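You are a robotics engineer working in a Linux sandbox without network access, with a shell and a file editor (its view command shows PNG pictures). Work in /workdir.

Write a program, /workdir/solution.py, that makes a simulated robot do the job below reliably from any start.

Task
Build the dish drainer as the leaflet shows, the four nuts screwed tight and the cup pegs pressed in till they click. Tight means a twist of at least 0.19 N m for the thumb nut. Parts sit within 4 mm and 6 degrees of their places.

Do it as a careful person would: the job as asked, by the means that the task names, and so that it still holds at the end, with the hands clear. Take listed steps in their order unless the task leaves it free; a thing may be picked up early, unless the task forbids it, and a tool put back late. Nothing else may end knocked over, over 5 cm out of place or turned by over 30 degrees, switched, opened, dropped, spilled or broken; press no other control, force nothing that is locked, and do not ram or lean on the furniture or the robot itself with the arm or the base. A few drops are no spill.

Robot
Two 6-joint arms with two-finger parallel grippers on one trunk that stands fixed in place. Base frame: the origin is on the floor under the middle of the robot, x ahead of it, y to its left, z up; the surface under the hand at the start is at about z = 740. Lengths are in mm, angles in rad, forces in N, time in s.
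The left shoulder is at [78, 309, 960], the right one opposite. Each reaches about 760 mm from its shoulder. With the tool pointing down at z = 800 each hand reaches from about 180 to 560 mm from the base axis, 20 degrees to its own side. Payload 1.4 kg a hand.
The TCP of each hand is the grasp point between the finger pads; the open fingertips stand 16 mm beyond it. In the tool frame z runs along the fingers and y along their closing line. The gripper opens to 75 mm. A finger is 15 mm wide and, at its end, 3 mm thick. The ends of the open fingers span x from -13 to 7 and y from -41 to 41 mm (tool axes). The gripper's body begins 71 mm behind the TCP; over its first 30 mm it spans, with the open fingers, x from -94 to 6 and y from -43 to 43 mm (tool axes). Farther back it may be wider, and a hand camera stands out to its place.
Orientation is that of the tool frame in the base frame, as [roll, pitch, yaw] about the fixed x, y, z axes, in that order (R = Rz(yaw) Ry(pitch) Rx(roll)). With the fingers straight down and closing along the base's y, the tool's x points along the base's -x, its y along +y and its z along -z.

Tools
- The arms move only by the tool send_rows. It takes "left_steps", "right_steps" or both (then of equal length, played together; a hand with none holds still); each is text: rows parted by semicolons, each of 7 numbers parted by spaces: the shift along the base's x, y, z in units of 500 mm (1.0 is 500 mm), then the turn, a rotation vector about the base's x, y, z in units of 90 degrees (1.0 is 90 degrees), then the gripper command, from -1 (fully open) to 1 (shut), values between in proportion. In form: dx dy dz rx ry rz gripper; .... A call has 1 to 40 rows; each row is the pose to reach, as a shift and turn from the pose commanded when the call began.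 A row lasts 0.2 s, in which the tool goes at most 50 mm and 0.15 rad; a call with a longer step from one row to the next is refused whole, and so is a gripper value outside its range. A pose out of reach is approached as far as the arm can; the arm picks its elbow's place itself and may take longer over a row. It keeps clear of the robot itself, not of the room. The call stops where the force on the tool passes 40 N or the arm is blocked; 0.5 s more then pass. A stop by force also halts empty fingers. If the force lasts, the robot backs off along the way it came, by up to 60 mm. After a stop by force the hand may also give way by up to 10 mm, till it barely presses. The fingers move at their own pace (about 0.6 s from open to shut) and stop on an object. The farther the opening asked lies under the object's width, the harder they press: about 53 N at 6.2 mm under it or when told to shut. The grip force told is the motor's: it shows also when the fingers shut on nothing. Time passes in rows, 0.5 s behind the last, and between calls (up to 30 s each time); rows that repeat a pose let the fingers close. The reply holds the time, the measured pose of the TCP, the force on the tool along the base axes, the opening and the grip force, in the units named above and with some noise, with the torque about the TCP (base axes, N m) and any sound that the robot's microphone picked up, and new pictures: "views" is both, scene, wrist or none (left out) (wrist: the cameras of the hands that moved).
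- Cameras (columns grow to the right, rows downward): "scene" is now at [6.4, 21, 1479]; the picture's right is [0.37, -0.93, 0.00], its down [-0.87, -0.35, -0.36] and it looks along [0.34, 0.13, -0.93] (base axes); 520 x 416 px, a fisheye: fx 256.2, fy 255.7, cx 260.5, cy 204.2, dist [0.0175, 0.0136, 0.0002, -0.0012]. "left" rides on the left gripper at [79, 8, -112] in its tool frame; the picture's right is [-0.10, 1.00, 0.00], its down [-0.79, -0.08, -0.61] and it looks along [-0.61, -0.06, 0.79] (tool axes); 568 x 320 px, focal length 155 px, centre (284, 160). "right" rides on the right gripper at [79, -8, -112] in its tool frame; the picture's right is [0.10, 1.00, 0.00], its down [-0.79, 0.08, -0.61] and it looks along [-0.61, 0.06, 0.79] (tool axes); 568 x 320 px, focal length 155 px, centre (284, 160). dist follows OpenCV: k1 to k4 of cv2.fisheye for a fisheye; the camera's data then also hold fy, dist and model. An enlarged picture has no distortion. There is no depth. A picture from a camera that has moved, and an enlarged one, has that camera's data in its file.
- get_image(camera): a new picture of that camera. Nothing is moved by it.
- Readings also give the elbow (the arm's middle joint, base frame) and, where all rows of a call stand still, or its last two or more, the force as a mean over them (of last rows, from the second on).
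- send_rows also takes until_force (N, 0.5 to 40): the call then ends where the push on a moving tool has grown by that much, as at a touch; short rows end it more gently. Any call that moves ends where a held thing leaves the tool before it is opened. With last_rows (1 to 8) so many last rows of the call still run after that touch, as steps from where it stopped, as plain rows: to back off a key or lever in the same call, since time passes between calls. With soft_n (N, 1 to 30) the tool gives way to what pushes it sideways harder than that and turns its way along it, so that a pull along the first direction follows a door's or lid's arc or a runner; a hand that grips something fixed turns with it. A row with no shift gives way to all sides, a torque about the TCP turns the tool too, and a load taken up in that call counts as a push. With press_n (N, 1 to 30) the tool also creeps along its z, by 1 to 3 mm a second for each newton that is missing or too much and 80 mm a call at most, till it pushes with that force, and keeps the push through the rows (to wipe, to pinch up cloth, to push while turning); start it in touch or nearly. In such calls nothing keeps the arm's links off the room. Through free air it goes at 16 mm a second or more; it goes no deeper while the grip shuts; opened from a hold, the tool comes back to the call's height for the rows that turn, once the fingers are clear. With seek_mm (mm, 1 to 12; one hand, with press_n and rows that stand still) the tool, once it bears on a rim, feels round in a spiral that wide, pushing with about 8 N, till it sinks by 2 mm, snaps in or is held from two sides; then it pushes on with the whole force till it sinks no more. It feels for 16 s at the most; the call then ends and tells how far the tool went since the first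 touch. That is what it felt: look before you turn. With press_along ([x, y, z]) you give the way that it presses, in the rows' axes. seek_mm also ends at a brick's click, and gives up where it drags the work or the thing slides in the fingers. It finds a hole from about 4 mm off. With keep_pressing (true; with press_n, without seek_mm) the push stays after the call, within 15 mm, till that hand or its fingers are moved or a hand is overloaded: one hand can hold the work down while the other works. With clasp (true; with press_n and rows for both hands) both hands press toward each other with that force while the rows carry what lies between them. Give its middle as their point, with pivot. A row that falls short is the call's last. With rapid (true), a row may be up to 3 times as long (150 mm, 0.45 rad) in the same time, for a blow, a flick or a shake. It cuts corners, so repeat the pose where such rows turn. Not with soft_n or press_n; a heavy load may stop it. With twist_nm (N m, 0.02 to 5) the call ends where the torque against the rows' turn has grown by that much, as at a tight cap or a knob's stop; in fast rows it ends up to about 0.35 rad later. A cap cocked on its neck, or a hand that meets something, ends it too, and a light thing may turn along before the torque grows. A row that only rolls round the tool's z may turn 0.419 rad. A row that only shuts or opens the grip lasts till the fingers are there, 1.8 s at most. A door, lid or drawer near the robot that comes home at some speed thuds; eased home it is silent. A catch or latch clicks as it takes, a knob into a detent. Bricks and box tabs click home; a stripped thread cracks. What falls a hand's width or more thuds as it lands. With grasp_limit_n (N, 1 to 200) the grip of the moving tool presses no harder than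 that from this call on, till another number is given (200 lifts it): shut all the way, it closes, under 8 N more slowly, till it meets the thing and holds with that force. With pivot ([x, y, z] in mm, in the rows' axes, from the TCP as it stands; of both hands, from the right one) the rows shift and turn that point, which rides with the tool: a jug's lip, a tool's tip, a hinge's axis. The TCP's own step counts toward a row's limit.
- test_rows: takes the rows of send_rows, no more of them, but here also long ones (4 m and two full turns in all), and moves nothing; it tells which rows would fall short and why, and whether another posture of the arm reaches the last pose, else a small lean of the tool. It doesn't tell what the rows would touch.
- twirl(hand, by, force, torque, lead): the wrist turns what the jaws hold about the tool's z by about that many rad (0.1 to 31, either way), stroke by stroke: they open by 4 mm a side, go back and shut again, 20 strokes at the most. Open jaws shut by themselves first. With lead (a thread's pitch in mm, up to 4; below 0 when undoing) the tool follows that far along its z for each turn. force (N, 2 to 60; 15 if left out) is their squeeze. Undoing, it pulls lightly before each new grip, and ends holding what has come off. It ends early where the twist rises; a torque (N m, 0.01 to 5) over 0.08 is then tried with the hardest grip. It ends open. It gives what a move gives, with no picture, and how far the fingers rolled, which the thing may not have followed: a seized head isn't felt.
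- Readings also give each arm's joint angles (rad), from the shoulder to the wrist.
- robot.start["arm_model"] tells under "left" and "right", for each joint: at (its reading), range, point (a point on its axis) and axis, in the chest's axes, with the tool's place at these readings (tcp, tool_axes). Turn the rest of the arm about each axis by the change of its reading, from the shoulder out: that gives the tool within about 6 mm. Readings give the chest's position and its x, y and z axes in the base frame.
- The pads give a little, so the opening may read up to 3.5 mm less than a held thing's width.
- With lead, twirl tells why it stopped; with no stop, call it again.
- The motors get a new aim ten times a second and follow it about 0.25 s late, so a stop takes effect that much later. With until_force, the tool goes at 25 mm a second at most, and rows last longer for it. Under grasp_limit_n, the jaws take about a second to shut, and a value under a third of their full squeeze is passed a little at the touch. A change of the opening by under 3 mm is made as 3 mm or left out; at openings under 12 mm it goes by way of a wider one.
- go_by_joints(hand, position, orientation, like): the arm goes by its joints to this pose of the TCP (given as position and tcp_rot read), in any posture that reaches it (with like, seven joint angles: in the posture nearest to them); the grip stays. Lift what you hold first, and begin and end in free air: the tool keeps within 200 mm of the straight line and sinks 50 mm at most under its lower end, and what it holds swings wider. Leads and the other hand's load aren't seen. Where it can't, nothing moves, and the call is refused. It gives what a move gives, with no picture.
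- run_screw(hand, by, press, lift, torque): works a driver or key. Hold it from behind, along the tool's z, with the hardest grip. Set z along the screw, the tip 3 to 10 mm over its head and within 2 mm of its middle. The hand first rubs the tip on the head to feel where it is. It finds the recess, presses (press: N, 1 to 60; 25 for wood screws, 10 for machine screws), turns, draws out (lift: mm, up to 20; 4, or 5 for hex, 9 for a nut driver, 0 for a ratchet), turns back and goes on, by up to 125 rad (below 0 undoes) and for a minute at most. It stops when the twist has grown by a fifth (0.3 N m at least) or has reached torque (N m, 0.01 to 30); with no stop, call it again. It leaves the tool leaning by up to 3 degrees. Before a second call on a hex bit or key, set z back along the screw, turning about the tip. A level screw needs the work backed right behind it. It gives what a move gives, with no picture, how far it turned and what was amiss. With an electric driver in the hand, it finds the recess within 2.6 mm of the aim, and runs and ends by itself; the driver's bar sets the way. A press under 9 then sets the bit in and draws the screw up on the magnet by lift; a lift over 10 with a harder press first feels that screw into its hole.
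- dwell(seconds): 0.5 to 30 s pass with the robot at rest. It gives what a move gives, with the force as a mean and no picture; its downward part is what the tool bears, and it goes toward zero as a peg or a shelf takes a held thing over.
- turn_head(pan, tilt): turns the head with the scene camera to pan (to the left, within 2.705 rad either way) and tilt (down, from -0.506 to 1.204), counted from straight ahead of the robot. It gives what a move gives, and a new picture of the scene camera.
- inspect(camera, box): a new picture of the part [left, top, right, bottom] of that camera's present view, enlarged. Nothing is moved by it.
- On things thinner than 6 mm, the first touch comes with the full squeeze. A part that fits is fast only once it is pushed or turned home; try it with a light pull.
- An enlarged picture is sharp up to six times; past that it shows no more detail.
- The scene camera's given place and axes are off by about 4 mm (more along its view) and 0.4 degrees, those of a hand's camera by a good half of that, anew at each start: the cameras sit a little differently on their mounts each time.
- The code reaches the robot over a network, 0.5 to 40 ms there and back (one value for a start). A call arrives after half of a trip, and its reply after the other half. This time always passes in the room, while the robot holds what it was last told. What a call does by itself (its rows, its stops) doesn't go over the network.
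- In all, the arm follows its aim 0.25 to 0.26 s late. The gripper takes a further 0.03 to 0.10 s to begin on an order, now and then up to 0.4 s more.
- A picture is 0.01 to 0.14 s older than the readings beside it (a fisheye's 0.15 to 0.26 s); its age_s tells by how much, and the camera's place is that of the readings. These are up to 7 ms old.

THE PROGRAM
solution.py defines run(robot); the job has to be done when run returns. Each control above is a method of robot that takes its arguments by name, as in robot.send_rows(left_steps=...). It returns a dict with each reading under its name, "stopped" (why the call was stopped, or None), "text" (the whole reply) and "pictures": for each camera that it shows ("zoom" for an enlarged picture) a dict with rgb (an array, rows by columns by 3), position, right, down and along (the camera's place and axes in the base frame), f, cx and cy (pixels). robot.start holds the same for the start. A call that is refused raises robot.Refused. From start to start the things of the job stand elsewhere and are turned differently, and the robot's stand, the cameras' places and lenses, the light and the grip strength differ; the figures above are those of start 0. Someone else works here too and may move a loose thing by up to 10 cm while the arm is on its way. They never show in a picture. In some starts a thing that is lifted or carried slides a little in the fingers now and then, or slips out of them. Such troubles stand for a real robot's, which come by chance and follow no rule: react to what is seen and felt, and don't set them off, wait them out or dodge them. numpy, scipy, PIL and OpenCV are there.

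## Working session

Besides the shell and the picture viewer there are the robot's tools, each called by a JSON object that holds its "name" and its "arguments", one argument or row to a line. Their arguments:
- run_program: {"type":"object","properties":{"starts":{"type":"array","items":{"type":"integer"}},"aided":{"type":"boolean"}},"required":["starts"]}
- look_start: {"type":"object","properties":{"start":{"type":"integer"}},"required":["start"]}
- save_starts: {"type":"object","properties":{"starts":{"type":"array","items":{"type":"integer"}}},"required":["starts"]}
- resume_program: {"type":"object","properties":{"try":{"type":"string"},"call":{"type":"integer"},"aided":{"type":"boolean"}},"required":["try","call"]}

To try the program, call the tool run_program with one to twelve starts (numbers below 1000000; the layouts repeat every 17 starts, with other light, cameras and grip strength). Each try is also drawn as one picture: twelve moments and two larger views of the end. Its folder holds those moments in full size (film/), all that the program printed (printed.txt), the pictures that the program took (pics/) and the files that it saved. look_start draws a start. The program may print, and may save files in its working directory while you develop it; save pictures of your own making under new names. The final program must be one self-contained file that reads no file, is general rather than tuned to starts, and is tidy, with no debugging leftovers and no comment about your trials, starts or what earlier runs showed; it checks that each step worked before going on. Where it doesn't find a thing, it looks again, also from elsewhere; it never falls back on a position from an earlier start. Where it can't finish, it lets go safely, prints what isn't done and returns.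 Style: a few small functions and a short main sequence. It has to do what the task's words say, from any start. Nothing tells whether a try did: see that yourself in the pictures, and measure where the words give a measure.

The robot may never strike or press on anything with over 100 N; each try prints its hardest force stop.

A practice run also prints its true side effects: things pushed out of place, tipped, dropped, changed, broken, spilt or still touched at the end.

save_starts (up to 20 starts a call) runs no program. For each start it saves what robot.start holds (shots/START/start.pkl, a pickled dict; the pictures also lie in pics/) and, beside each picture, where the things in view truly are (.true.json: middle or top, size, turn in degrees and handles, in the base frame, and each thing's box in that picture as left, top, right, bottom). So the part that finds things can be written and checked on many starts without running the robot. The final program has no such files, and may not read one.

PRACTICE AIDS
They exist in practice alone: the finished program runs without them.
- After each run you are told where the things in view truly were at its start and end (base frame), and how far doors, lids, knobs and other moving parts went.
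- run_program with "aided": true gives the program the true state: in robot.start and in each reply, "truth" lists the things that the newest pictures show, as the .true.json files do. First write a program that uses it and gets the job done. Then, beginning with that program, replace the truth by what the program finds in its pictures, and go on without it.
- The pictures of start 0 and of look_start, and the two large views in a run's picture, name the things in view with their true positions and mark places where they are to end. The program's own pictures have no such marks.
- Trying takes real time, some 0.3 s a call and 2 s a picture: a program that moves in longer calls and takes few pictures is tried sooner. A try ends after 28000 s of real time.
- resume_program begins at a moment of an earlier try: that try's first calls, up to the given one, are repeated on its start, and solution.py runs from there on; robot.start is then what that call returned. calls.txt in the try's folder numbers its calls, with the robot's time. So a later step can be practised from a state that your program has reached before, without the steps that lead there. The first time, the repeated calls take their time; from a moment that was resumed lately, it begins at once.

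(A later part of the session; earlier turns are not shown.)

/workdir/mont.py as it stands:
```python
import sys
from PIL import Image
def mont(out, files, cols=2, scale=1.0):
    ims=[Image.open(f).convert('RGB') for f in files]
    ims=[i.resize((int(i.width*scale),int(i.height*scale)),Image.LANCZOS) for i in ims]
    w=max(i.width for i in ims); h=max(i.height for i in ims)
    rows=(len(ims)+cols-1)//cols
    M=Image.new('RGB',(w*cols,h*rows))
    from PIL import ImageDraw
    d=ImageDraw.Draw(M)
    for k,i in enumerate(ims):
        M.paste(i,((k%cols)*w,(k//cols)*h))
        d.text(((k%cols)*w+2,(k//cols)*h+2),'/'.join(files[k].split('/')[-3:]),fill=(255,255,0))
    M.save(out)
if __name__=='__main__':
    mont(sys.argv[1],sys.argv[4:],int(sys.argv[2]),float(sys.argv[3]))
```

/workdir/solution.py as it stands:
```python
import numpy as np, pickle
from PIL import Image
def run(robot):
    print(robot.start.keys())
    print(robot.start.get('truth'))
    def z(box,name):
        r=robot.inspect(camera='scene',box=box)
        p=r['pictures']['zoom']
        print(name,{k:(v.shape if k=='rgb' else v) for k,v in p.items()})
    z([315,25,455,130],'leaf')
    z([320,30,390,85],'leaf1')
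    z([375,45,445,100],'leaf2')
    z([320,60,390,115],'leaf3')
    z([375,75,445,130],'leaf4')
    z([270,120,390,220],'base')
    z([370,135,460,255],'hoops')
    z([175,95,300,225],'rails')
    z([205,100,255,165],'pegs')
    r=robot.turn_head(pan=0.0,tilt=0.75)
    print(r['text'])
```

View /workdir/v/c.png

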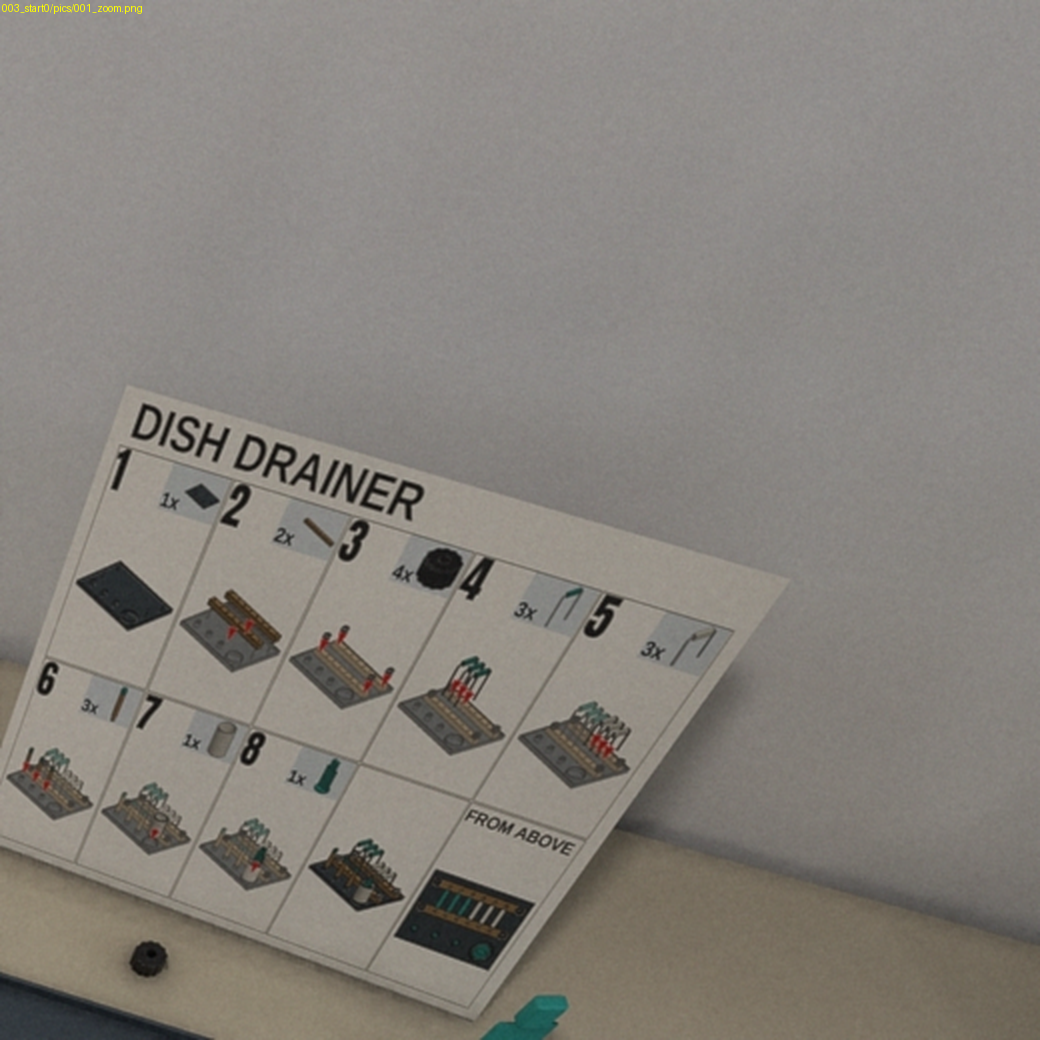

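View /workdir/v/a.png

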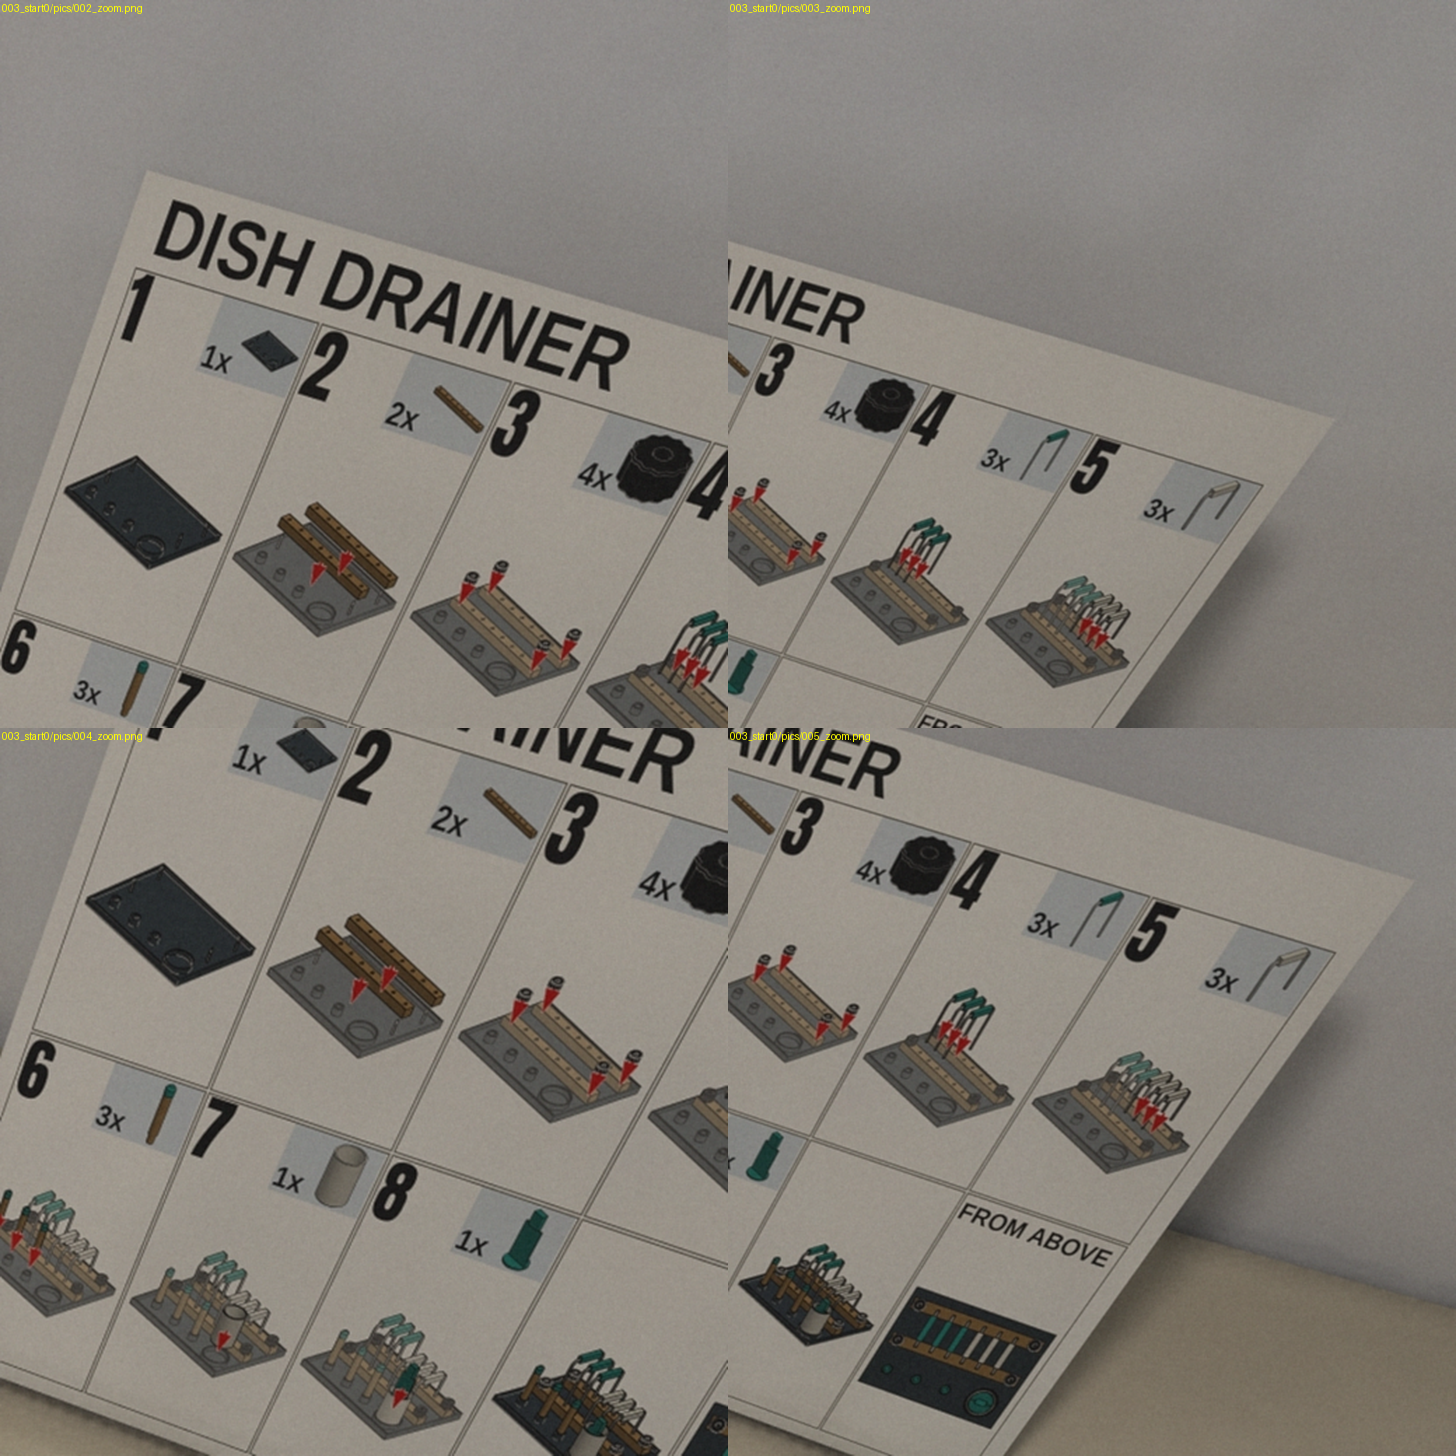

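View /workdir/v/b.png

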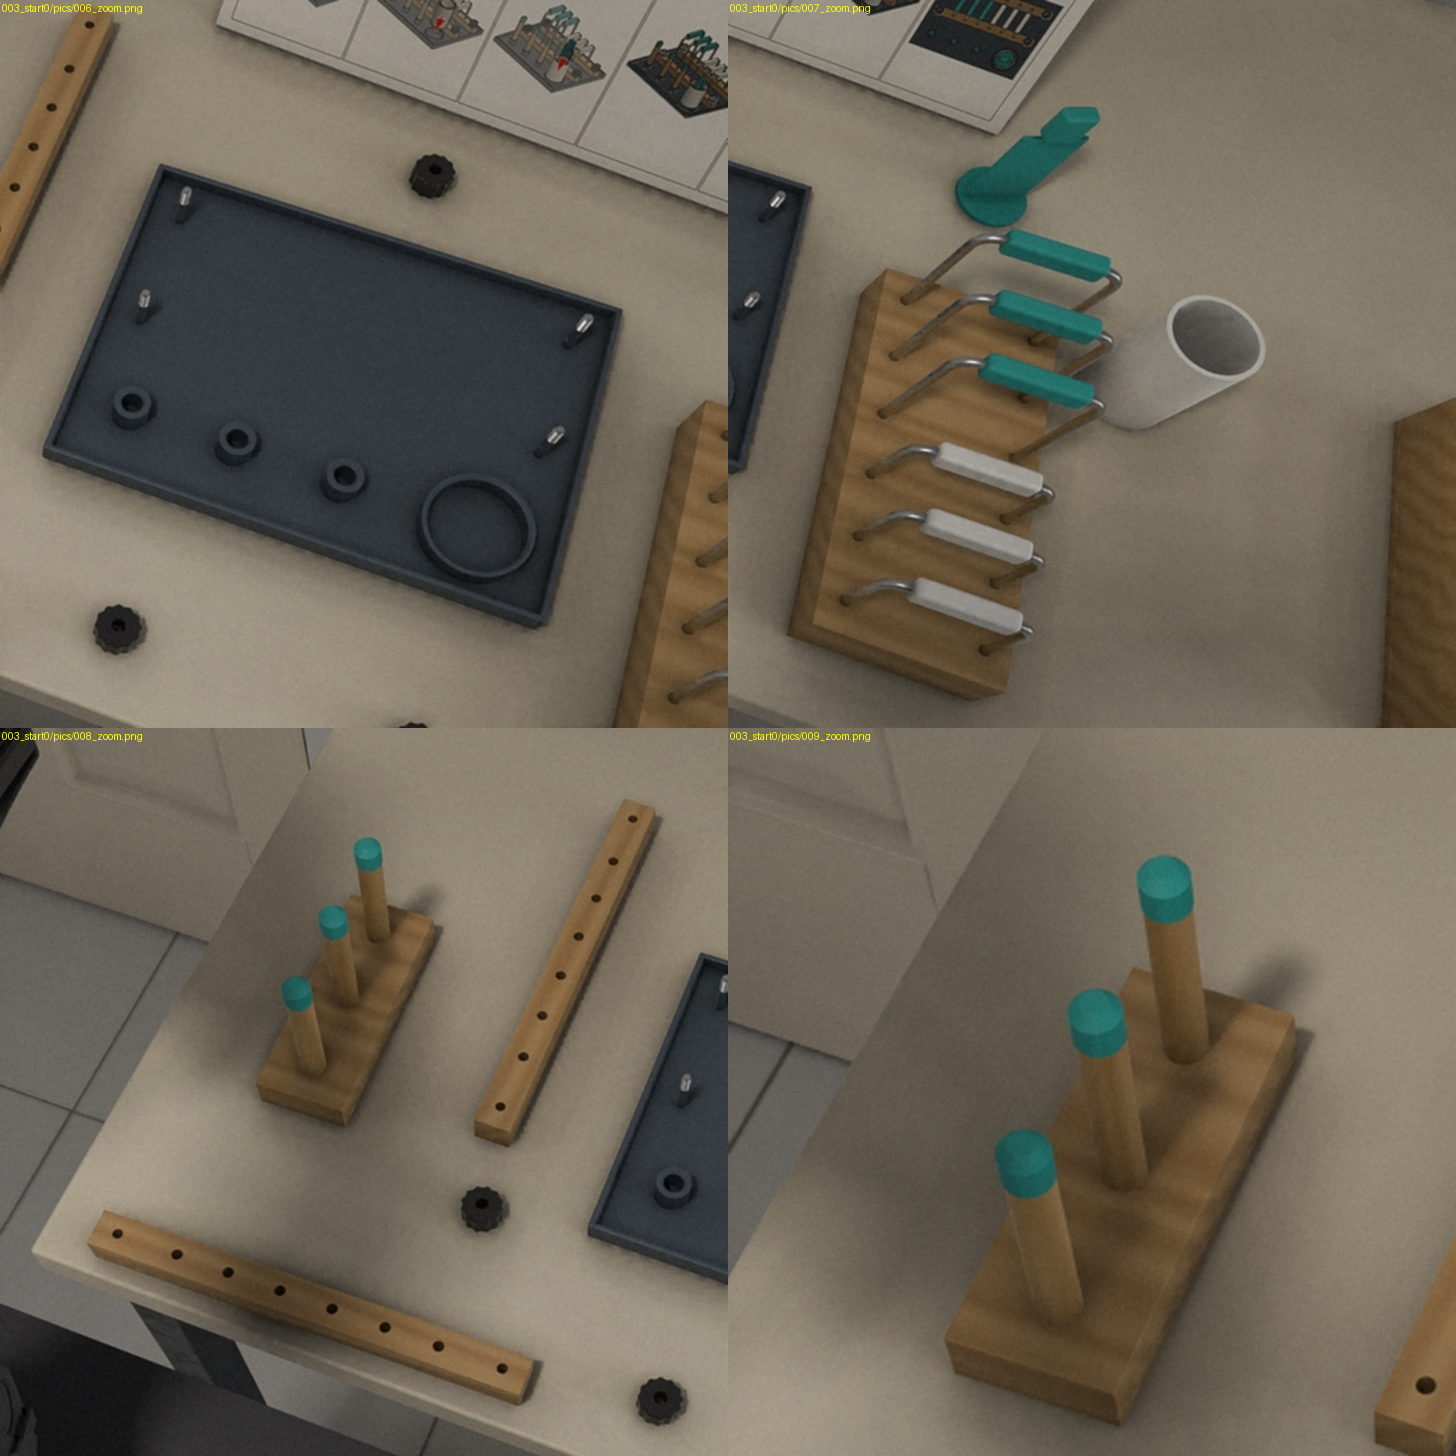

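```bash
cd /workdir; python3 - <<'EOF'
import pickle, json
from PIL import Image
import numpy as np
for s in range(17):
    st=pickle.load(open(f'shots/{s}/start.pkl','rb'))
    Image.fromarray(st['pictures']['scene']['rgb']).save(f'v/s{s}.png')
    th={}
    for c in ['scene','left','right']:
        for t in json.load(open(f'shots/{s}/pics/000_{c}.true.json'))['things']:
            th[(t['name'],tuple(t['centre']))]=t
    print('---',s,st['left_position'],st['right_position'],st['head pan, tilt'], st['pictures']['scene']['position'], st['pictures']['scene']['f'],st['pictures']['left']['f'])
    names={}
    for (n,c),t in sorted(th.items()):
        names.setdefault(n,[]).append(f"({c[0]:.0f},{c[1]:.0f},{c[2]:.0f}|{t['yaw']:.0f})")
    print('  ','; '.join(n.split()[-1 if 'hoop' not in n else 0]+' '+''.join(v) for n,v in names.items()))
    print('   sizes', {t['name']:t['size'] for t in th.values()} if s in (0,5,9) else '')
EOF
python3 mont.py v/a.png 3 1 v/s{0..8}.png; python3 mont.py v/b.png 3 1 v/s{9..16}.png
```

```text
--- 0 [274.3, 440.2, 976.3] [244.4, -480.9, 1012.5] [0.38, 1.201] [   6.4   21.  1479. ] 256.2 155.3
   peg (407,302,795|-89); pot (519,-424,780|-160); base (475,-50,761|-90); rail (256,239,750|91)(548,179,750|0); low (298,-308,788|0)(340,-308,788|0)(382,-307,788|0); divider (634,-321,790|112); tall (424,-307,806|0)(466,-307,806|0)(508,-307,806|0); nut (272,-152,747|106)(277,22,747|33)(357,166,747|50)(648,-67,747|-29)
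   sizes {'drainer base': [300.0, 220.0, 41.0], 'drainer rail': [280.0, 24.0, 20.0], 'tall hoop': [12.0, 88.0, 122.0], 'low hoop': [12.0, 88.0, 87.0], 'cutlery pot': [56.0, 56.0, 80.0], 'pot divider': [47.0, 47.0, 100.0], 'thumb nut': [26.0, 26.0, 14.0], 'cup peg': [17.0, 17.0, 100.0]}
--- 1 [271.1, 36.2, 978.1] [207.0, -517.4, 977.9] [0.208, 1.107] [  15.8   13.1 1484.5] 256.2 155.3
   peg (392,230,795|-52); pot (610,-414,780|2); base (505,-83,761|-91); rail (445,158,750|0)(454,111,750|2); low (332,-326,788|-3)(374,-328,788|-3)(416,-330,788|-3); divider (435,-479,790|97); tall (458,-333,806|-3)(500,-335,806|-3)(542,-337,806|-3); nut (274,-335,747|119)(289,-200,747|-22)(311,-481,747|58)(341,-33,747|12)
   sizes 
--- 2 [283.6, 176.9, 1018.9] [271.5, -449.0, 977.9] [-0.279, 0.73] [  35.4  -23.3 1512.8] 256.2 155.3
   peg (488,409,795|-97); pot (541,-378,780|-54); base (552,50,761|-92); rail (482,238,750|0)(561,310,750|4); low (380,-215,788|-2)(422,-216,788|-2)(464,-217,788|-2); divider (350,-358,790|76); tall (506,-219,806|-2)(548,-220,806|-2)(590,-221,806|-2); nut (321,-275,747|-46)(333,-98,747|57)(391,126,747|-94)(416,391,747|-15)
   sizes 
--- 3 [313.1, 119.0, 978.5] [254.6, -465.0, 1025.5] [0.293, 0.794] [  32.3   23.7 1507.4] 256.2 155.3
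   peg (456,337,795|-81); pot (495,-388,780|-101); base (547,-23,761|174); rail (453,273,750|0)(496,196,750|-3); low (452,-256,788|-6)(494,-260,788|-6)(536,-264,788|-6); divider (356,-291,790|177); tall (578,-268,806|-6)(619,-273,806|-6)(661,-277,806|-6); nut (317,204,747|-15)(335,-54,747|-177)(344,-157,747|-153)(374,144,747|166)
   sizes 
--- 4 [306.6, 131.2, 1012.8] [271.6, -445.2, 1025.1] [0.272, 1.201] [   8.3   15.2 1479. ] 256.2 155.3
   peg (355,377,795|-59); pot (495,-355,780|41); base (530,57,761|-83); rail (447,299,750|0)(457,253,750|1); low (322,-180,788|-2)(364,-182,788|-2)(406,-183,788|-2); divider (374,-371,790|-137); tall (448,-185,806|-2)(490,-187,806|-2)(532,-188,806|-2); nut (259,305,747|-92)(275,41,747|164)(332,67,747|-55)(364,155,747|-48)
   sizes 
--- 5 [232.6, 489.9, 1007.7] [282.6, -427.7, 974.9] [-0.068, 1.201] [  10.3   -3.8 1479. ] 256.2 155.3
   peg (437,437,795|-93); pot (503,-333,780|152); base (529,60,761|-89); rail (492,257,750|-1)(665,315,750|173); low (375,-195,788|0)(417,-195,788|0)(459,-195,788|0); divider (393,-315,790|2); tall (501,-195,806|0)(543,-195,806|0)(585,-195,806|0); nut (312,275,747|-56)(321,359,747|48)(352,-38,747|136)(433,320,747|151)
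   sizes {'drainer base': [300.0, 220.0, 41.0], 'drainer rail': [280.0, 24.0, 20.0], 'tall hoop': [12.0, 88.0, 122.0], 'low hoop': [12.0, 88.0, 87.0], 'cutlery pot': [56.0, 56.0, 80.0], 'pot divider': [47.0, 47.0, 100.0], 'thumb nut': [26.0, 26.0, 14.0], 'cup peg': [17.0, 17.0, 100.0]}
--- 6 [256.5, 91.0, 1019.7] [263.1, -462.9, 978.0] [0.487, 0.892] [  21.7   35.9 1499.7] 256.2 155.3
   peg (285,344,795|-73); pot (661,-256,780|179); base (506,8,761|83); rail (471,265,750|-1)(482,211,750|-1); low (279,-266,788|5)(321,-262,788|5)(363,-258,788|5); divider (577,-293,790|172); tall (404,-255,806|5)(446,-251,806|5)(488,-247,806|5); nut (275,53,747|79)(285,219,747|-41)(335,151,747|7)(340,93,747|173)
   sizes 
--- 7 [266.3, 60.6, 978.2] [287.5, -169.3, 1029.9] [-0.147, 0.759] [  36.5  -12.2 1510.4] 256.2 155.3
   peg (338,326,795|-111); pot (512,-418,780|32); base (454,-39,761|-90); rail (435,206,750|0)(496,149,750|2); low (301,-275,788|-2)(343,-276,788|-2)(385,-278,788|-2); divider (218,-196,790|-175); tall (426,-279,806|-2)(468,-280,806|-2)(510,-281,806|-2); nut (229,269,747|7)(256,124,747|68)(271,-72,747|-85)(298,72,747|105)
   sizes 
--- 8 [225.5, 496.7, 1008.8] [287.0, -419.4, 975.2] [0.351, 1.201] [   7.    19.4 1479.1] 256.2 155.3
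   peg (486,464,795|-107); pot (294,2,780|-145); base (489,100,761|-94); rail (445,358,750|0)(453,304,750|5); low (370,-135,788|-3)(412,-137,788|-3)(454,-139,788|-3); divider (420,-293,790|-101); tall (496,-141,806|-3)(538,-143,806|-3)(580,-145,806|-3); nut (265,292,747|-149)(285,162,747|20)(293,-123,747|-153)(330,-245,747|-78)
   sizes 
--- 9 [306.2, 133.0, 978.3] [306.0, -133.0, 1012.1] [-0.084, 1.201] [  10.1   -4.7 1479. ] 256.2 155.3
   peg (340,385,795|-77); pot (452,-372,780|-141); base (364,50,761|-91); rail (362,249,750|5)(362,307,750|0); low (248,-187,788|-2)(290,-188,788|-2)(332,-189,788|-2); divider (357,-316,790|48); tall (374,-191,806|-2)(416,-192,806|-2)(458,-193,806|-2); nut (181,-50,747|13)(242,-363,747|21)(260,376,747|-23)(513,-74,747|123)
   sizes {'drainer base': [300.0, 220.0, 41.0], 'drainer rail': [280.0, 24.0, 20.0], 'tall hoop': [12.0, 88.0, 122.0], 'low hoop': [12.0, 88.0, 87.0], 'cutlery pot': [56.0, 56.0, 80.0], 'pot divider': [47.0, 47.0, 100.0], 'thumb nut': [26.0, 26.0, 14.0], 'cup peg': [17.0, 17.0, 100.0]}
--- 10 [267.4, 54.1, 978.3] [238.9, -485.3, 977.1] [-0.023, 1.005] [  24.1   -1.6 1491.4] 256.2 155.3
   peg (342,369,795|-108)(395,352,795|-108); pot (758,-314,780|88); base (535,-16,761|-87); rail (479,238,750|5)(535,175,750|176); low (323,-269,788|0)(365,-269,788|0)(407,-269,788|0); divider (374,-401,790|-129); tall (449,-268,806|0)(491,-268,806|0)(533,-268,806|0); nut (333,-110,747|-50)(353,27,747|-125)(354,167,747|-27)
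   sizes 
--- 11 [266.6, 60.1, 978.1] [221.6, -502.0, 977.2] [0.368, 1.201] [   6.5   20.3 1479. ] 256.2 155.3
   peg (432,360,795|-115); pot (634,-116,780|-95); base (464,-30,761|-89); rail (417,234,750|-1)(439,164,750|0); low (423,-316,788|0)(465,-316,788|0)(507,-316,788|0); divider (342,-283,790|-38); tall (549,-316,806|0)(591,-316,806|0)(633,-316,806|0); nut (268,-232,747|-150)(283,50,747|-124)(315,-124,747|85)(377,-410,747|116)
   sizes 
--- 12 [318.7, 100.4, 978.0] [258.4, -461.3, 1008.8] [-0.068, 0.726] [  38.6   -5.7 1513.1] 256.2 155.3
   peg (458,313,795|-76); pot (351,-498,780|178); base (474,-48,761|-89); rail (389,154,750|-2)(478,240,750|1); low (302,-272,788|-1)(344,-272,788|-1)(386,-273,788|-1); divider (429,-431,790|34); tall (428,-274,806|-1)(470,-275,806|-1)(512,-276,806|-1); nut (275,-171,747|178)(298,-28,747|-130)(320,307,747|162)(324,-83,747|24)
   sizes 
--- 13 [267.2, 454.6, 978.2] [307.2, -133.1, 999.4] [0.164, 0.965] [  25.5   11.9 1494.2] 256.2 155.3
   peg (415,404,795|-95); pot (583,-338,780|149); base (441,44,761|-90); rail (339,314,750|-3)(377,247,750|-1); low (327,-188,788|-3)(369,-190,788|-3)(411,-191,788|-3); divider (303,-333,790|-114); tall (453,-193,806|-3)(495,-195,806|-3)(537,-197,806|-3); nut (207,-314,747|49)(228,-122,747|-130)(240,-199,747|89)(316,419,747|18)
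   sizes 
--- 14 [277.6, 434.2, 976.0] [238.8, -485.0, 1021.1] [0.073, 0.733] [  38.3    6.2 1512.4] 256.2 155.3
   peg (391,292,795|-73); pot (681,-292,780|131); base (575,-52,761|-88); rail (504,158,750|2)(543,215,750|4); low (371,-295,788|-3)(413,-297,788|-3)(455,-299,788|-3); divider (771,-394,790|-58); tall (497,-300,806|-3)(539,-302,806|-3)(581,-304,806|-3); nut (362,-4,747|-81)(408,86,747|119)(419,30,747|-83)(733,93,747|83)
   sizes 
--- 15 [314.3, 113.2, 978.3] [260.3, -462.8, 977.5] [-0.152, 1.201] [   9.7   -8.5 1479. ] 256.2 155.3
   peg (479,379,795|-70); pot (654,-157,780|-20); base (538,5,761|-179); rail (442,306,750|-3)(486,238,750|9); low (375,-195,788|0)(417,-195,788|0)(459,-195,788|0); divider (629,-312,790|21); tall (501,-195,806|0)(543,-195,806|0)(585,-195,806|0); nut (330,27,747|137)(333,-26,747|-53)(400,-363,747|114)(406,171,747|0)
   sizes 
--- 16 [299.9, 393.1, 974.5] [302.9, -254.4, 977.8] [-0.227, 1.201] [   8.9  -12.7 1479. ] 256.2 155.3
   peg (358,299,795|-72); pot (251,-433,780|32); base (449,-42,761|-90); rail (385,159,750|179)(461,217,750|-178); low (265,-313,788|-2)(307,-315,788|-2)(349,-316,788|-2); divider (256,-104,790|89); tall (391,-317,806|-2)(433,-318,806|-2)(475,-320,806|-2); nut (213,-310,747|80)(242,89,747|-89)(288,-214,747|-118)(546,-281,747|23)
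   sizes 
```

View /workdir/v/a.png

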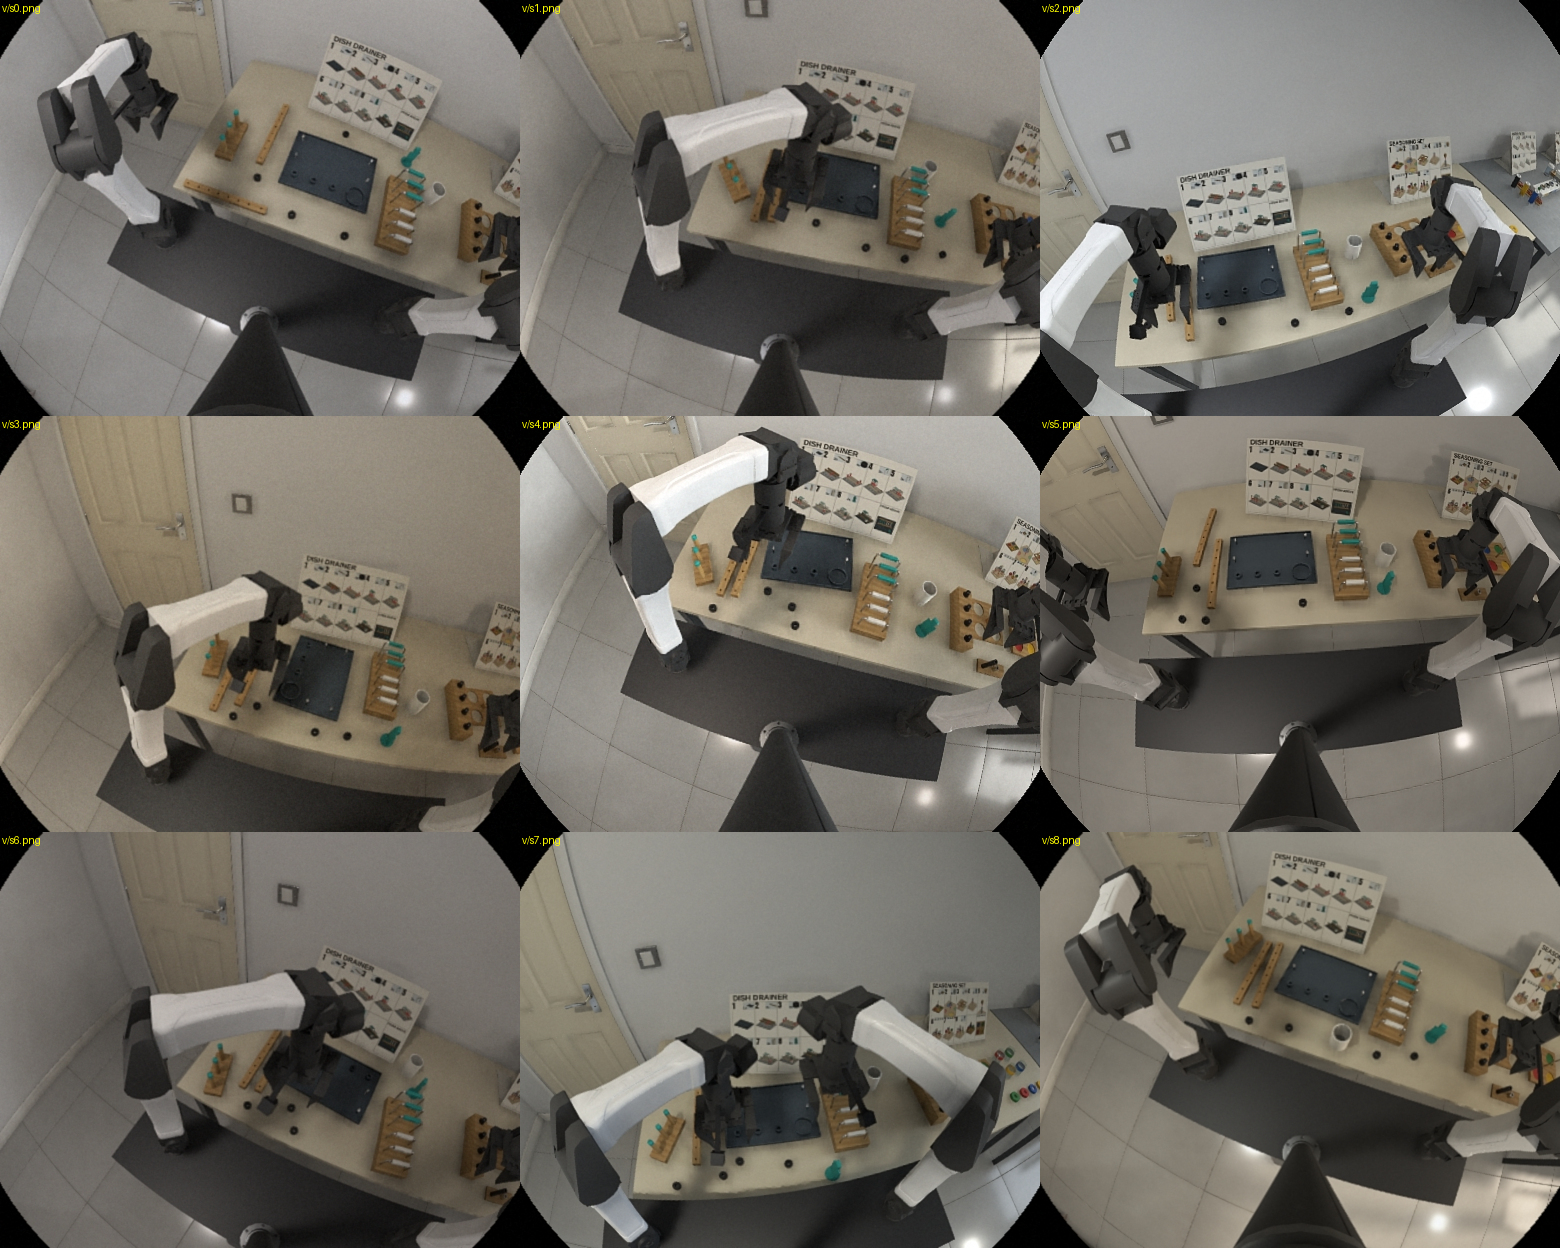

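View /workdir/v/b.png

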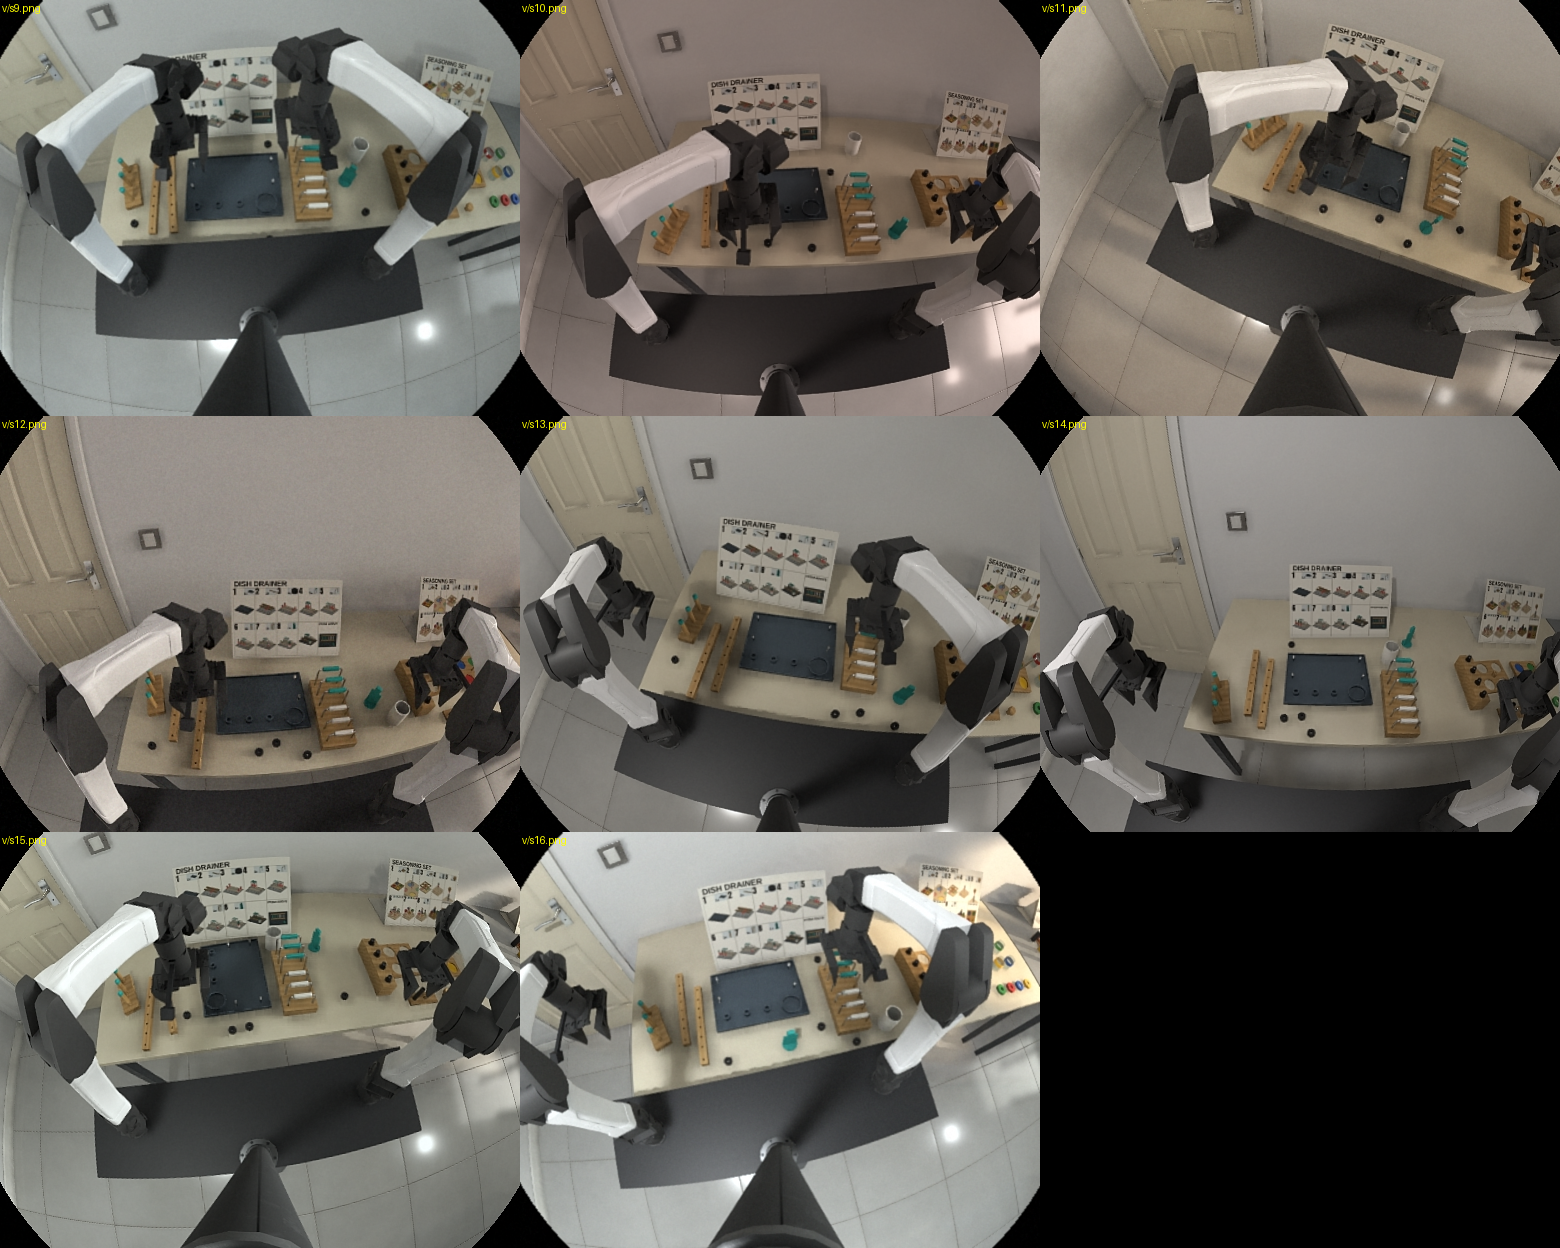

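```bash
cd /workdir
python3 - <<'EOF'
import pickle, numpy as np
from scipy.spatial.transform import Rotation as Ro
np.set_printoptions(precision=3,suppress=True,linewidth=150)
for s in [0,1,7,9]:
    st=pickle.load(open(f'shots/{s}/start.pkl','rb'))
    for h in ['left','right']:
        m=st['arm_model'][h]
        at=np.array(m['at']);P=np.array(m['point']);A=np.array(m['axis'])
        ref=np.array([0,0,0,np.pi/2,np.pi/2,np.pi/2,0])
        T=np.eye(4);pts=[];axs=[]
        for j in range(7):
            if j==2: continue
            p=T[:3,:3]@P[j]+T[:3,3]; a=T[:3,:3]@A[j]; a/=np.linalg.norm(a)
            pts.append(p);axs.append(a)
            R=Ro.from_rotvec(a*(ref[j]-at[j])).as_matrix()
            D=np.eye(4);D[:3,:3]=R;D[:3,3]=p-R@p
            T=D@T
        print(s,h);print(np.c_[np.array(pts),np.array(axs)])
        print(T[:3,:3]@m['tcp']+T[:3,3], (T[:3,:3]@np.array(m['tool_axes']).T).T.ravel())
EOF
```

```text
0 left
[[ 60.    300.    -40.9     0.      0.     -1.   ]
 [ 80.    300.031   0.     -0.      1.      0.   ]
 [ 79.991 299.98  263.953  -0.      1.     -0.   ]
 [325.028 300.035 324.021  -0.      1.      0.   ]
 [364.525 300.015 249.996   1.      0.      0.   ]
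 [325.05  300.033 214.719  -0.      0.      1.   ]]
[281.037 299.994  83.686] [-1. -0. -0. -0.  1. -0.  0. -0. -1.]
0 right
[[  60.    -300.     -40.9      0.       0.       1.   ]
 [  79.944 -299.974   -0.      -0.       1.       0.   ]
 [  79.976 -300.039  264.022   -0.       1.       0.   ]
 [ 325.023 -299.942  323.996   -0.       1.       0.   ]
 [ 364.509 -299.97   250.046   -1.      -0.      -0.   ]
 [ 325.004 -300.036  214.692    0.      -0.      -1.   ]]
[ 280.984 -300.011   83.694] [-1.  0. -0.  0.  1. -0.  0. -0. -1.]
1 left
[[ 60.    300.    -40.9     0.      0.     -1.   ]
 [ 80.014 299.996  -0.     -0.      1.      0.   ]
 [ 79.98  300.007 263.955  -0.      1.     -0.   ]
 [324.989 299.949 324.015  -0.      1.     -0.   ]
 [364.52  300.007 249.962   1.      0.     -0.   ]
 [324.99  300.055 214.714   0.      0.      1.   ]]
[280.926 299.962  83.669] [-1. -0. -0. -0.  1.  0. -0. -0. -1.]
1 right
[[  60.    -300.     -40.9      0.       0.       1.   ]
 [  80.047 -299.975    0.       0.       1.       0.   ]
 [  79.998 -299.95   264.021    0.       1.      -0.   ]
 [ 324.965 -299.999  323.987    0.       1.      -0.   ]
 [ 364.543 -300.04   249.997   -1.       0.      -0.   ]
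 [ 325.017 -300.029  214.686   -0.      -0.      -1.   ]]
[ 281.074 -299.997   83.73 ] [-1. -0.  0.  0.  1. -0. -0. -0. -1.]
7 left
[[ 60.    300.    -40.9     0.      0.     -1.   ]
 [ 80.017 300.009   0.     -0.      1.      0.   ]
 [ 79.975 299.99  264.033  -0.      1.      0.   ]
 [325.018 299.952 323.998  -0.      1.     -0.   ]
 [364.495 300.05  249.987   1.      0.      0.   ]
 [324.993 299.964 214.696  -0.     -0.      1.   ]]
[281.038 300.031  83.747] [-1. -0.  0. -0.  1.  0.  0.  0. -1.]
7 right
[[  60.    -300.     -40.9      0.       0.       1.   ]
 [  79.992 -299.942    0.      -0.       1.       0.   ]
 [  80.037 -299.973  263.975   -0.       1.       0.   ]
 [ 324.964 -299.915  324.034   -0.       1.       0.   ]
 [ 364.504 -300.03   250.034   -1.      -0.      -0.   ]
 [ 324.963 -299.989  214.734    0.       0.      -1.   ]]
[ 280.986 -300.014   83.693] [-1. -0. -0. -0.  1.  0.  0.  0. -1.]
9 left
[[ 60.    300.    -40.9     0.      0.     -1.   ]
 [ 80.019 300.042  -0.     -0.      1.      0.   ]
 [ 80.04  299.931 263.955  -0.      1.      0.   ]
 [325.021 300.035 323.942  -0.      1.      0.   ]
 [364.525 300.02  249.948   1.      0.      0.   ]
 [324.996 300.027 214.64    0.      0.      1.   ]]
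[281.055 300.02   83.649] [-1. -0.  0. -0.  1. -0. -0. -0. -1.]
9 right
[[  60.    -300.     -40.9      0.       0.       1.   ]
 [  79.982 -299.993   -0.      -0.       1.       0.   ]
 [  80.044 -299.957  264.061   -0.       1.       0.   ]
 [ 324.988 -299.92   324.018   -0.       1.       0.   ]
 [ 364.557 -299.952  249.99    -1.      -0.       0.   ]
 [ 325.006 -300.018  214.717   -0.      -0.      -1.   ]]
[ 281.012 -299.966   83.712] [-1.  0.  0.  0.  1. -0. -0. -0. -1.]
```

```bash
cd /workdir; cat > kin.py <<'EOF'
import numpy as np
from scipy.spatial.transform import Rotation as Ro
SIDE={'left':1,'right':-1}
UP=264.0; FORE=np.hypot(245,60); FA=np.arctan2(60,245)
def Rx(a): c,s=np.cos(a),np.sin(a); return np.array([[1,0,0],[0,c,-s],[0,s,c]])
def Ry(a): c,s=np.cos(a),np.sin(a); return np.array([[c,0,s],[0,1,0],[-s,0,c]])
def Rz(a): c,s=np.cos(a),np.sin(a); return np.array([[c,-s,0],[s,c,0],[0,0,1]])
DOWN=np.diag([-1.,1,-1])
TOOL=np.array([44.0,0,166.3])
LIM=np.array([[-2.583,3.019],[-1.536,2.059],[0.035,3.054],[-1.536,1.536],[0.035,3.107],[-2.059,2.059]])
def fk(h,q):
    s=SIDE[h]; H=np.pi/2
    R=Rz(-s*q[0]); p=np.array([60,300.*s,960])+R@[20,0,0]
    R=R@Ry(q[1]); p=p+R@[0,0,264.]
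    R=R@Ry(q[2]-H); p=p+R@[245.,0,60]
    R=R@Ry(q[3]-H); p=p+R@[0,0,-74.]
    R=R@Rx(s*(q[4]-H))@Rz(s*q[5])@DOWN
    return p+R@TOOL,R
def ik(h,p,R):
    s=SIDE[h]; H=np.pi/2
    w=p-R@TOOL-[60,300*s,960]
    a=np.arctan2(w[1],w[0])
    M=Rz(-a)@R@DOWN
    pitch=np.arctan2(M[0,2],M[2,2]); roll=-np.arcsin(np.clip(M[1,2],-1,1)); spin=np.arctan2(M[1,0],M[1,1])
    r=np.hypot(w[0],w[1])-20+74*np.sin(pitch); z=w[2]+74*np.cos(pitch)
    c=(r*r+z*z-UP**2-FORE**2)/(2*UP*FORE)
    if abs(c)>1: return None
    e=np.arccos(c)
    q2=np.arctan2(r,z)-np.arctan2(FORE*np.sin(e),UP+FORE*c)
    q3=e+FA
    return np.array([-s*a,q2,q3,pitch-q2-q3+np.pi,s*roll+H,s*spin])
def joints(r,h): return np.delete(np.array(r[h+'_joint angles'],float),2)
def pose(r,h): return np.array(r[h+'_position'],float),Ro.from_euler('xyz',r[h+'_tcp_rot']).as_matrix()
if __name__=='__main__':
    import pickle
    np.set_printoptions(precision=4,suppress=True,linewidth=150)
    for s in range(4):
        st=pickle.load(open(f'shots/{s}/start.pkl','rb'))
        for h in SIDE:
            q=np.delete(st['arm_model'][h]['at'],2); p,R=fk(h,q); p2,R2=pose(st,h)
            print(p-p2,Ro.from_matrix(R@R2.T).as_rotvec(),ik(h,p,R)-q, ik(h,p2,R2)-joints(st,h))
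EOF
python3 kin.py
cat > dev.py <<'EOF'
import pickle, time
class Log:
    def __init__(s,robot): s.r=robot; s.start=robot.start; s.log=[('start',{},robot.start)]; s.Refused=robot.Refused
    def __getattr__(s,n):
        f=getattr(s.r,n)
        def g(**k):
            r=f(**k); s.log.append((n,k,r)); return r
        return g
    def save(s): pickle.dump(s.log,open('log.pkl','wb'))
EOF
cat > exp1.py <<'EOF'
np.set_printoptions(precision=4,suppress=True,linewidth=170)
class Arm:
    def __init__(s,robot,h):
        s.rb=robot;s.h=h;s.r=robot.start;s.cp,s.cR=pose(s.r,h);s.g=-1
    def rows(s,poses,**k):
        t=[]
        for p,R in poses:
            v=np.r_[(p-s.cp)/500,Ro.from_matrix(R@s.cR.T).as_rotvec()/(np.pi/2),s.g]
            t.append(' '.join('%.6f'%x for x in v))
        s.r=s.rb.send_rows(**{s.h+'_steps':';'.join(t)},**k)
        s.cp,s.cR=poses[-1]
        return s.r
    def go(s,p,R,step=40,hold=1,**k):
        p=np.array(p,float);w=Ro.from_matrix(R@s.cR.T).as_rotvec()
        n=max(1,int(np.ceil(max(np.linalg.norm(p-s.cp)/step,np.linalg.norm(w)/0.13))))
        ps=[(s.cp+(p-s.cp)*i/n,Ro.from_rotvec(w*i/n).as_matrix()@s.cR) for i in range(1,n+1)]
        r=s.rows(ps+[ps[-1]]*hold,**k)
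        pm,Rm=pose(r,s.h)
        print('t',r['t'],'cmd',p.round(1),'err',(pm-p).round(1),'dq mrad',((ik(s.h,pm,Rm)-ik(s.h,p,R))*1000).round(1),'F',r[s.h+'_contact_force'],r['stopped'])
        return r
def run(robot):
    robot=Log(robot)
    a=Arm(robot,'right')
    t0=time.time()
    R=DOWN
    a.go([330,-300,960],R)
    print(a.r['text'])
    a.go([400,-150,950],R,views='wrist')
    for d in [[0,0,0],[0,0,-20],[0,0,-40],[0,0,-20],[0,0,0],[1,0,0],[2,0,0],[4,0,0],[8,0,0],[16,0,0],[15,0,0],[14,0,0],[12,0,0],[8,0,0],[0,0,0],[0,1,0],[0,2,0],[0,4,0],[0,8,0],[0,16,0],[0,15,0],[0,14,0],[0,12,0],[0,8,0],[0,0,0]]:
        a.go(np.array([400,-150,950])+d,R)
    print('real',time.time()-t0)
    a.go([400,-80,850],R,views='both')
    print('real',time.time()-t0)
    robot.inspect(camera='right',box=[184,60,384,260])
    print('real',time.time()-t0)
    robot.inspect(camera='right',box=[234,130,334,230])
    a.go([450,-80,820],R,views='wrist')
    a.g=1
    a.go([450,-80,820],R,hold=4,views='wrist')
    robot.inspect(camera='right',box=[234,110,334,210])
    a.g=-0.3
    a.go([450,-80,820],R,hold=4,views='wrist')
    a.go([450,-80,900],Rz(1.5)@R,views='both')
    a.go([550,-80,950],Ry(-0.7)@R,views='both')
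    robot.inspect(camera='right',box=[134,60,434,260])
    print('real',time.time()-t0)
    robot.save()
EOF
cat > mk.sh <<'EOF'
#!/bin/bash
( sed '/^if __name__/,$d' kin.py; cat dev.py; for f in "$@"; do cat $f; done ) > solution.py
EOF
chmod +x mk.sh; ./mk.sh exp1.py
```

```text
[0.1696 0.0722 0.0261] [-0.0006  0.0007  0.0009] [ 0.  0. -0.  0.  0.  0.] [ 0.0008 -0.0011  0.0022 -0.0015  0.0004 -0.0016]
[ 0.0462  0.0072 -0.0882] [ 0.0007 -0.0002 -0.0004] [ 0. -0.  0. -0.  0.  0.] [ 0.0015  0.0005  0.0003 -0.0007  0.0012 -0.001 ]
[ 0.0307  0.0366 -0.0815] [-0.0003 -0.0006  0.0005] [-0.  0. -0.  0.  0. -0.] [-0.0001  0.0005 -0.002   0.0008 -0.0012  0.0003]
[-0.1393 -0.0075 -0.2429] [ 0.0005 -0.0005  0.0002] [ 0.  0. -0.  0.  0.  0.] [ 0.0001  0.0003 -0.0007  0.0007  0.0002  0.0007]
[-0.0036  0.1658  0.1652] [0.0018 0.0007 0.    ] [-0.  0.  0. -0.  0. -0.] [-0.0006 -0.0012  0.0024 -0.0022 -0.0023 -0.0002]
[ 0.0186 -0.1371  0.0105] [ 0.0006 -0.0006  0.0004] [ 0. -0.  0. -0.  0. -0.] [ 0.0008 -0.0002  0.0003  0.0002  0.0003  0.0014]
[ 0.1161 -0.1413 -0.1906] [-0.      0.     -0.0008] [ 0. -0.  0. -0.  0.  0.] [-0.0004 -0.0004  0.001   0.0012  0.0004  0.001 ]
[ 0.0771  0.0805 -0.0499] [-0.0001  0.0001 -0.0011] [ 0.  0. -0.  0.  0.  0.] [-0.0002 -0.0009 -0.0006  0.0002 -0.0005 -0.0016]
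```

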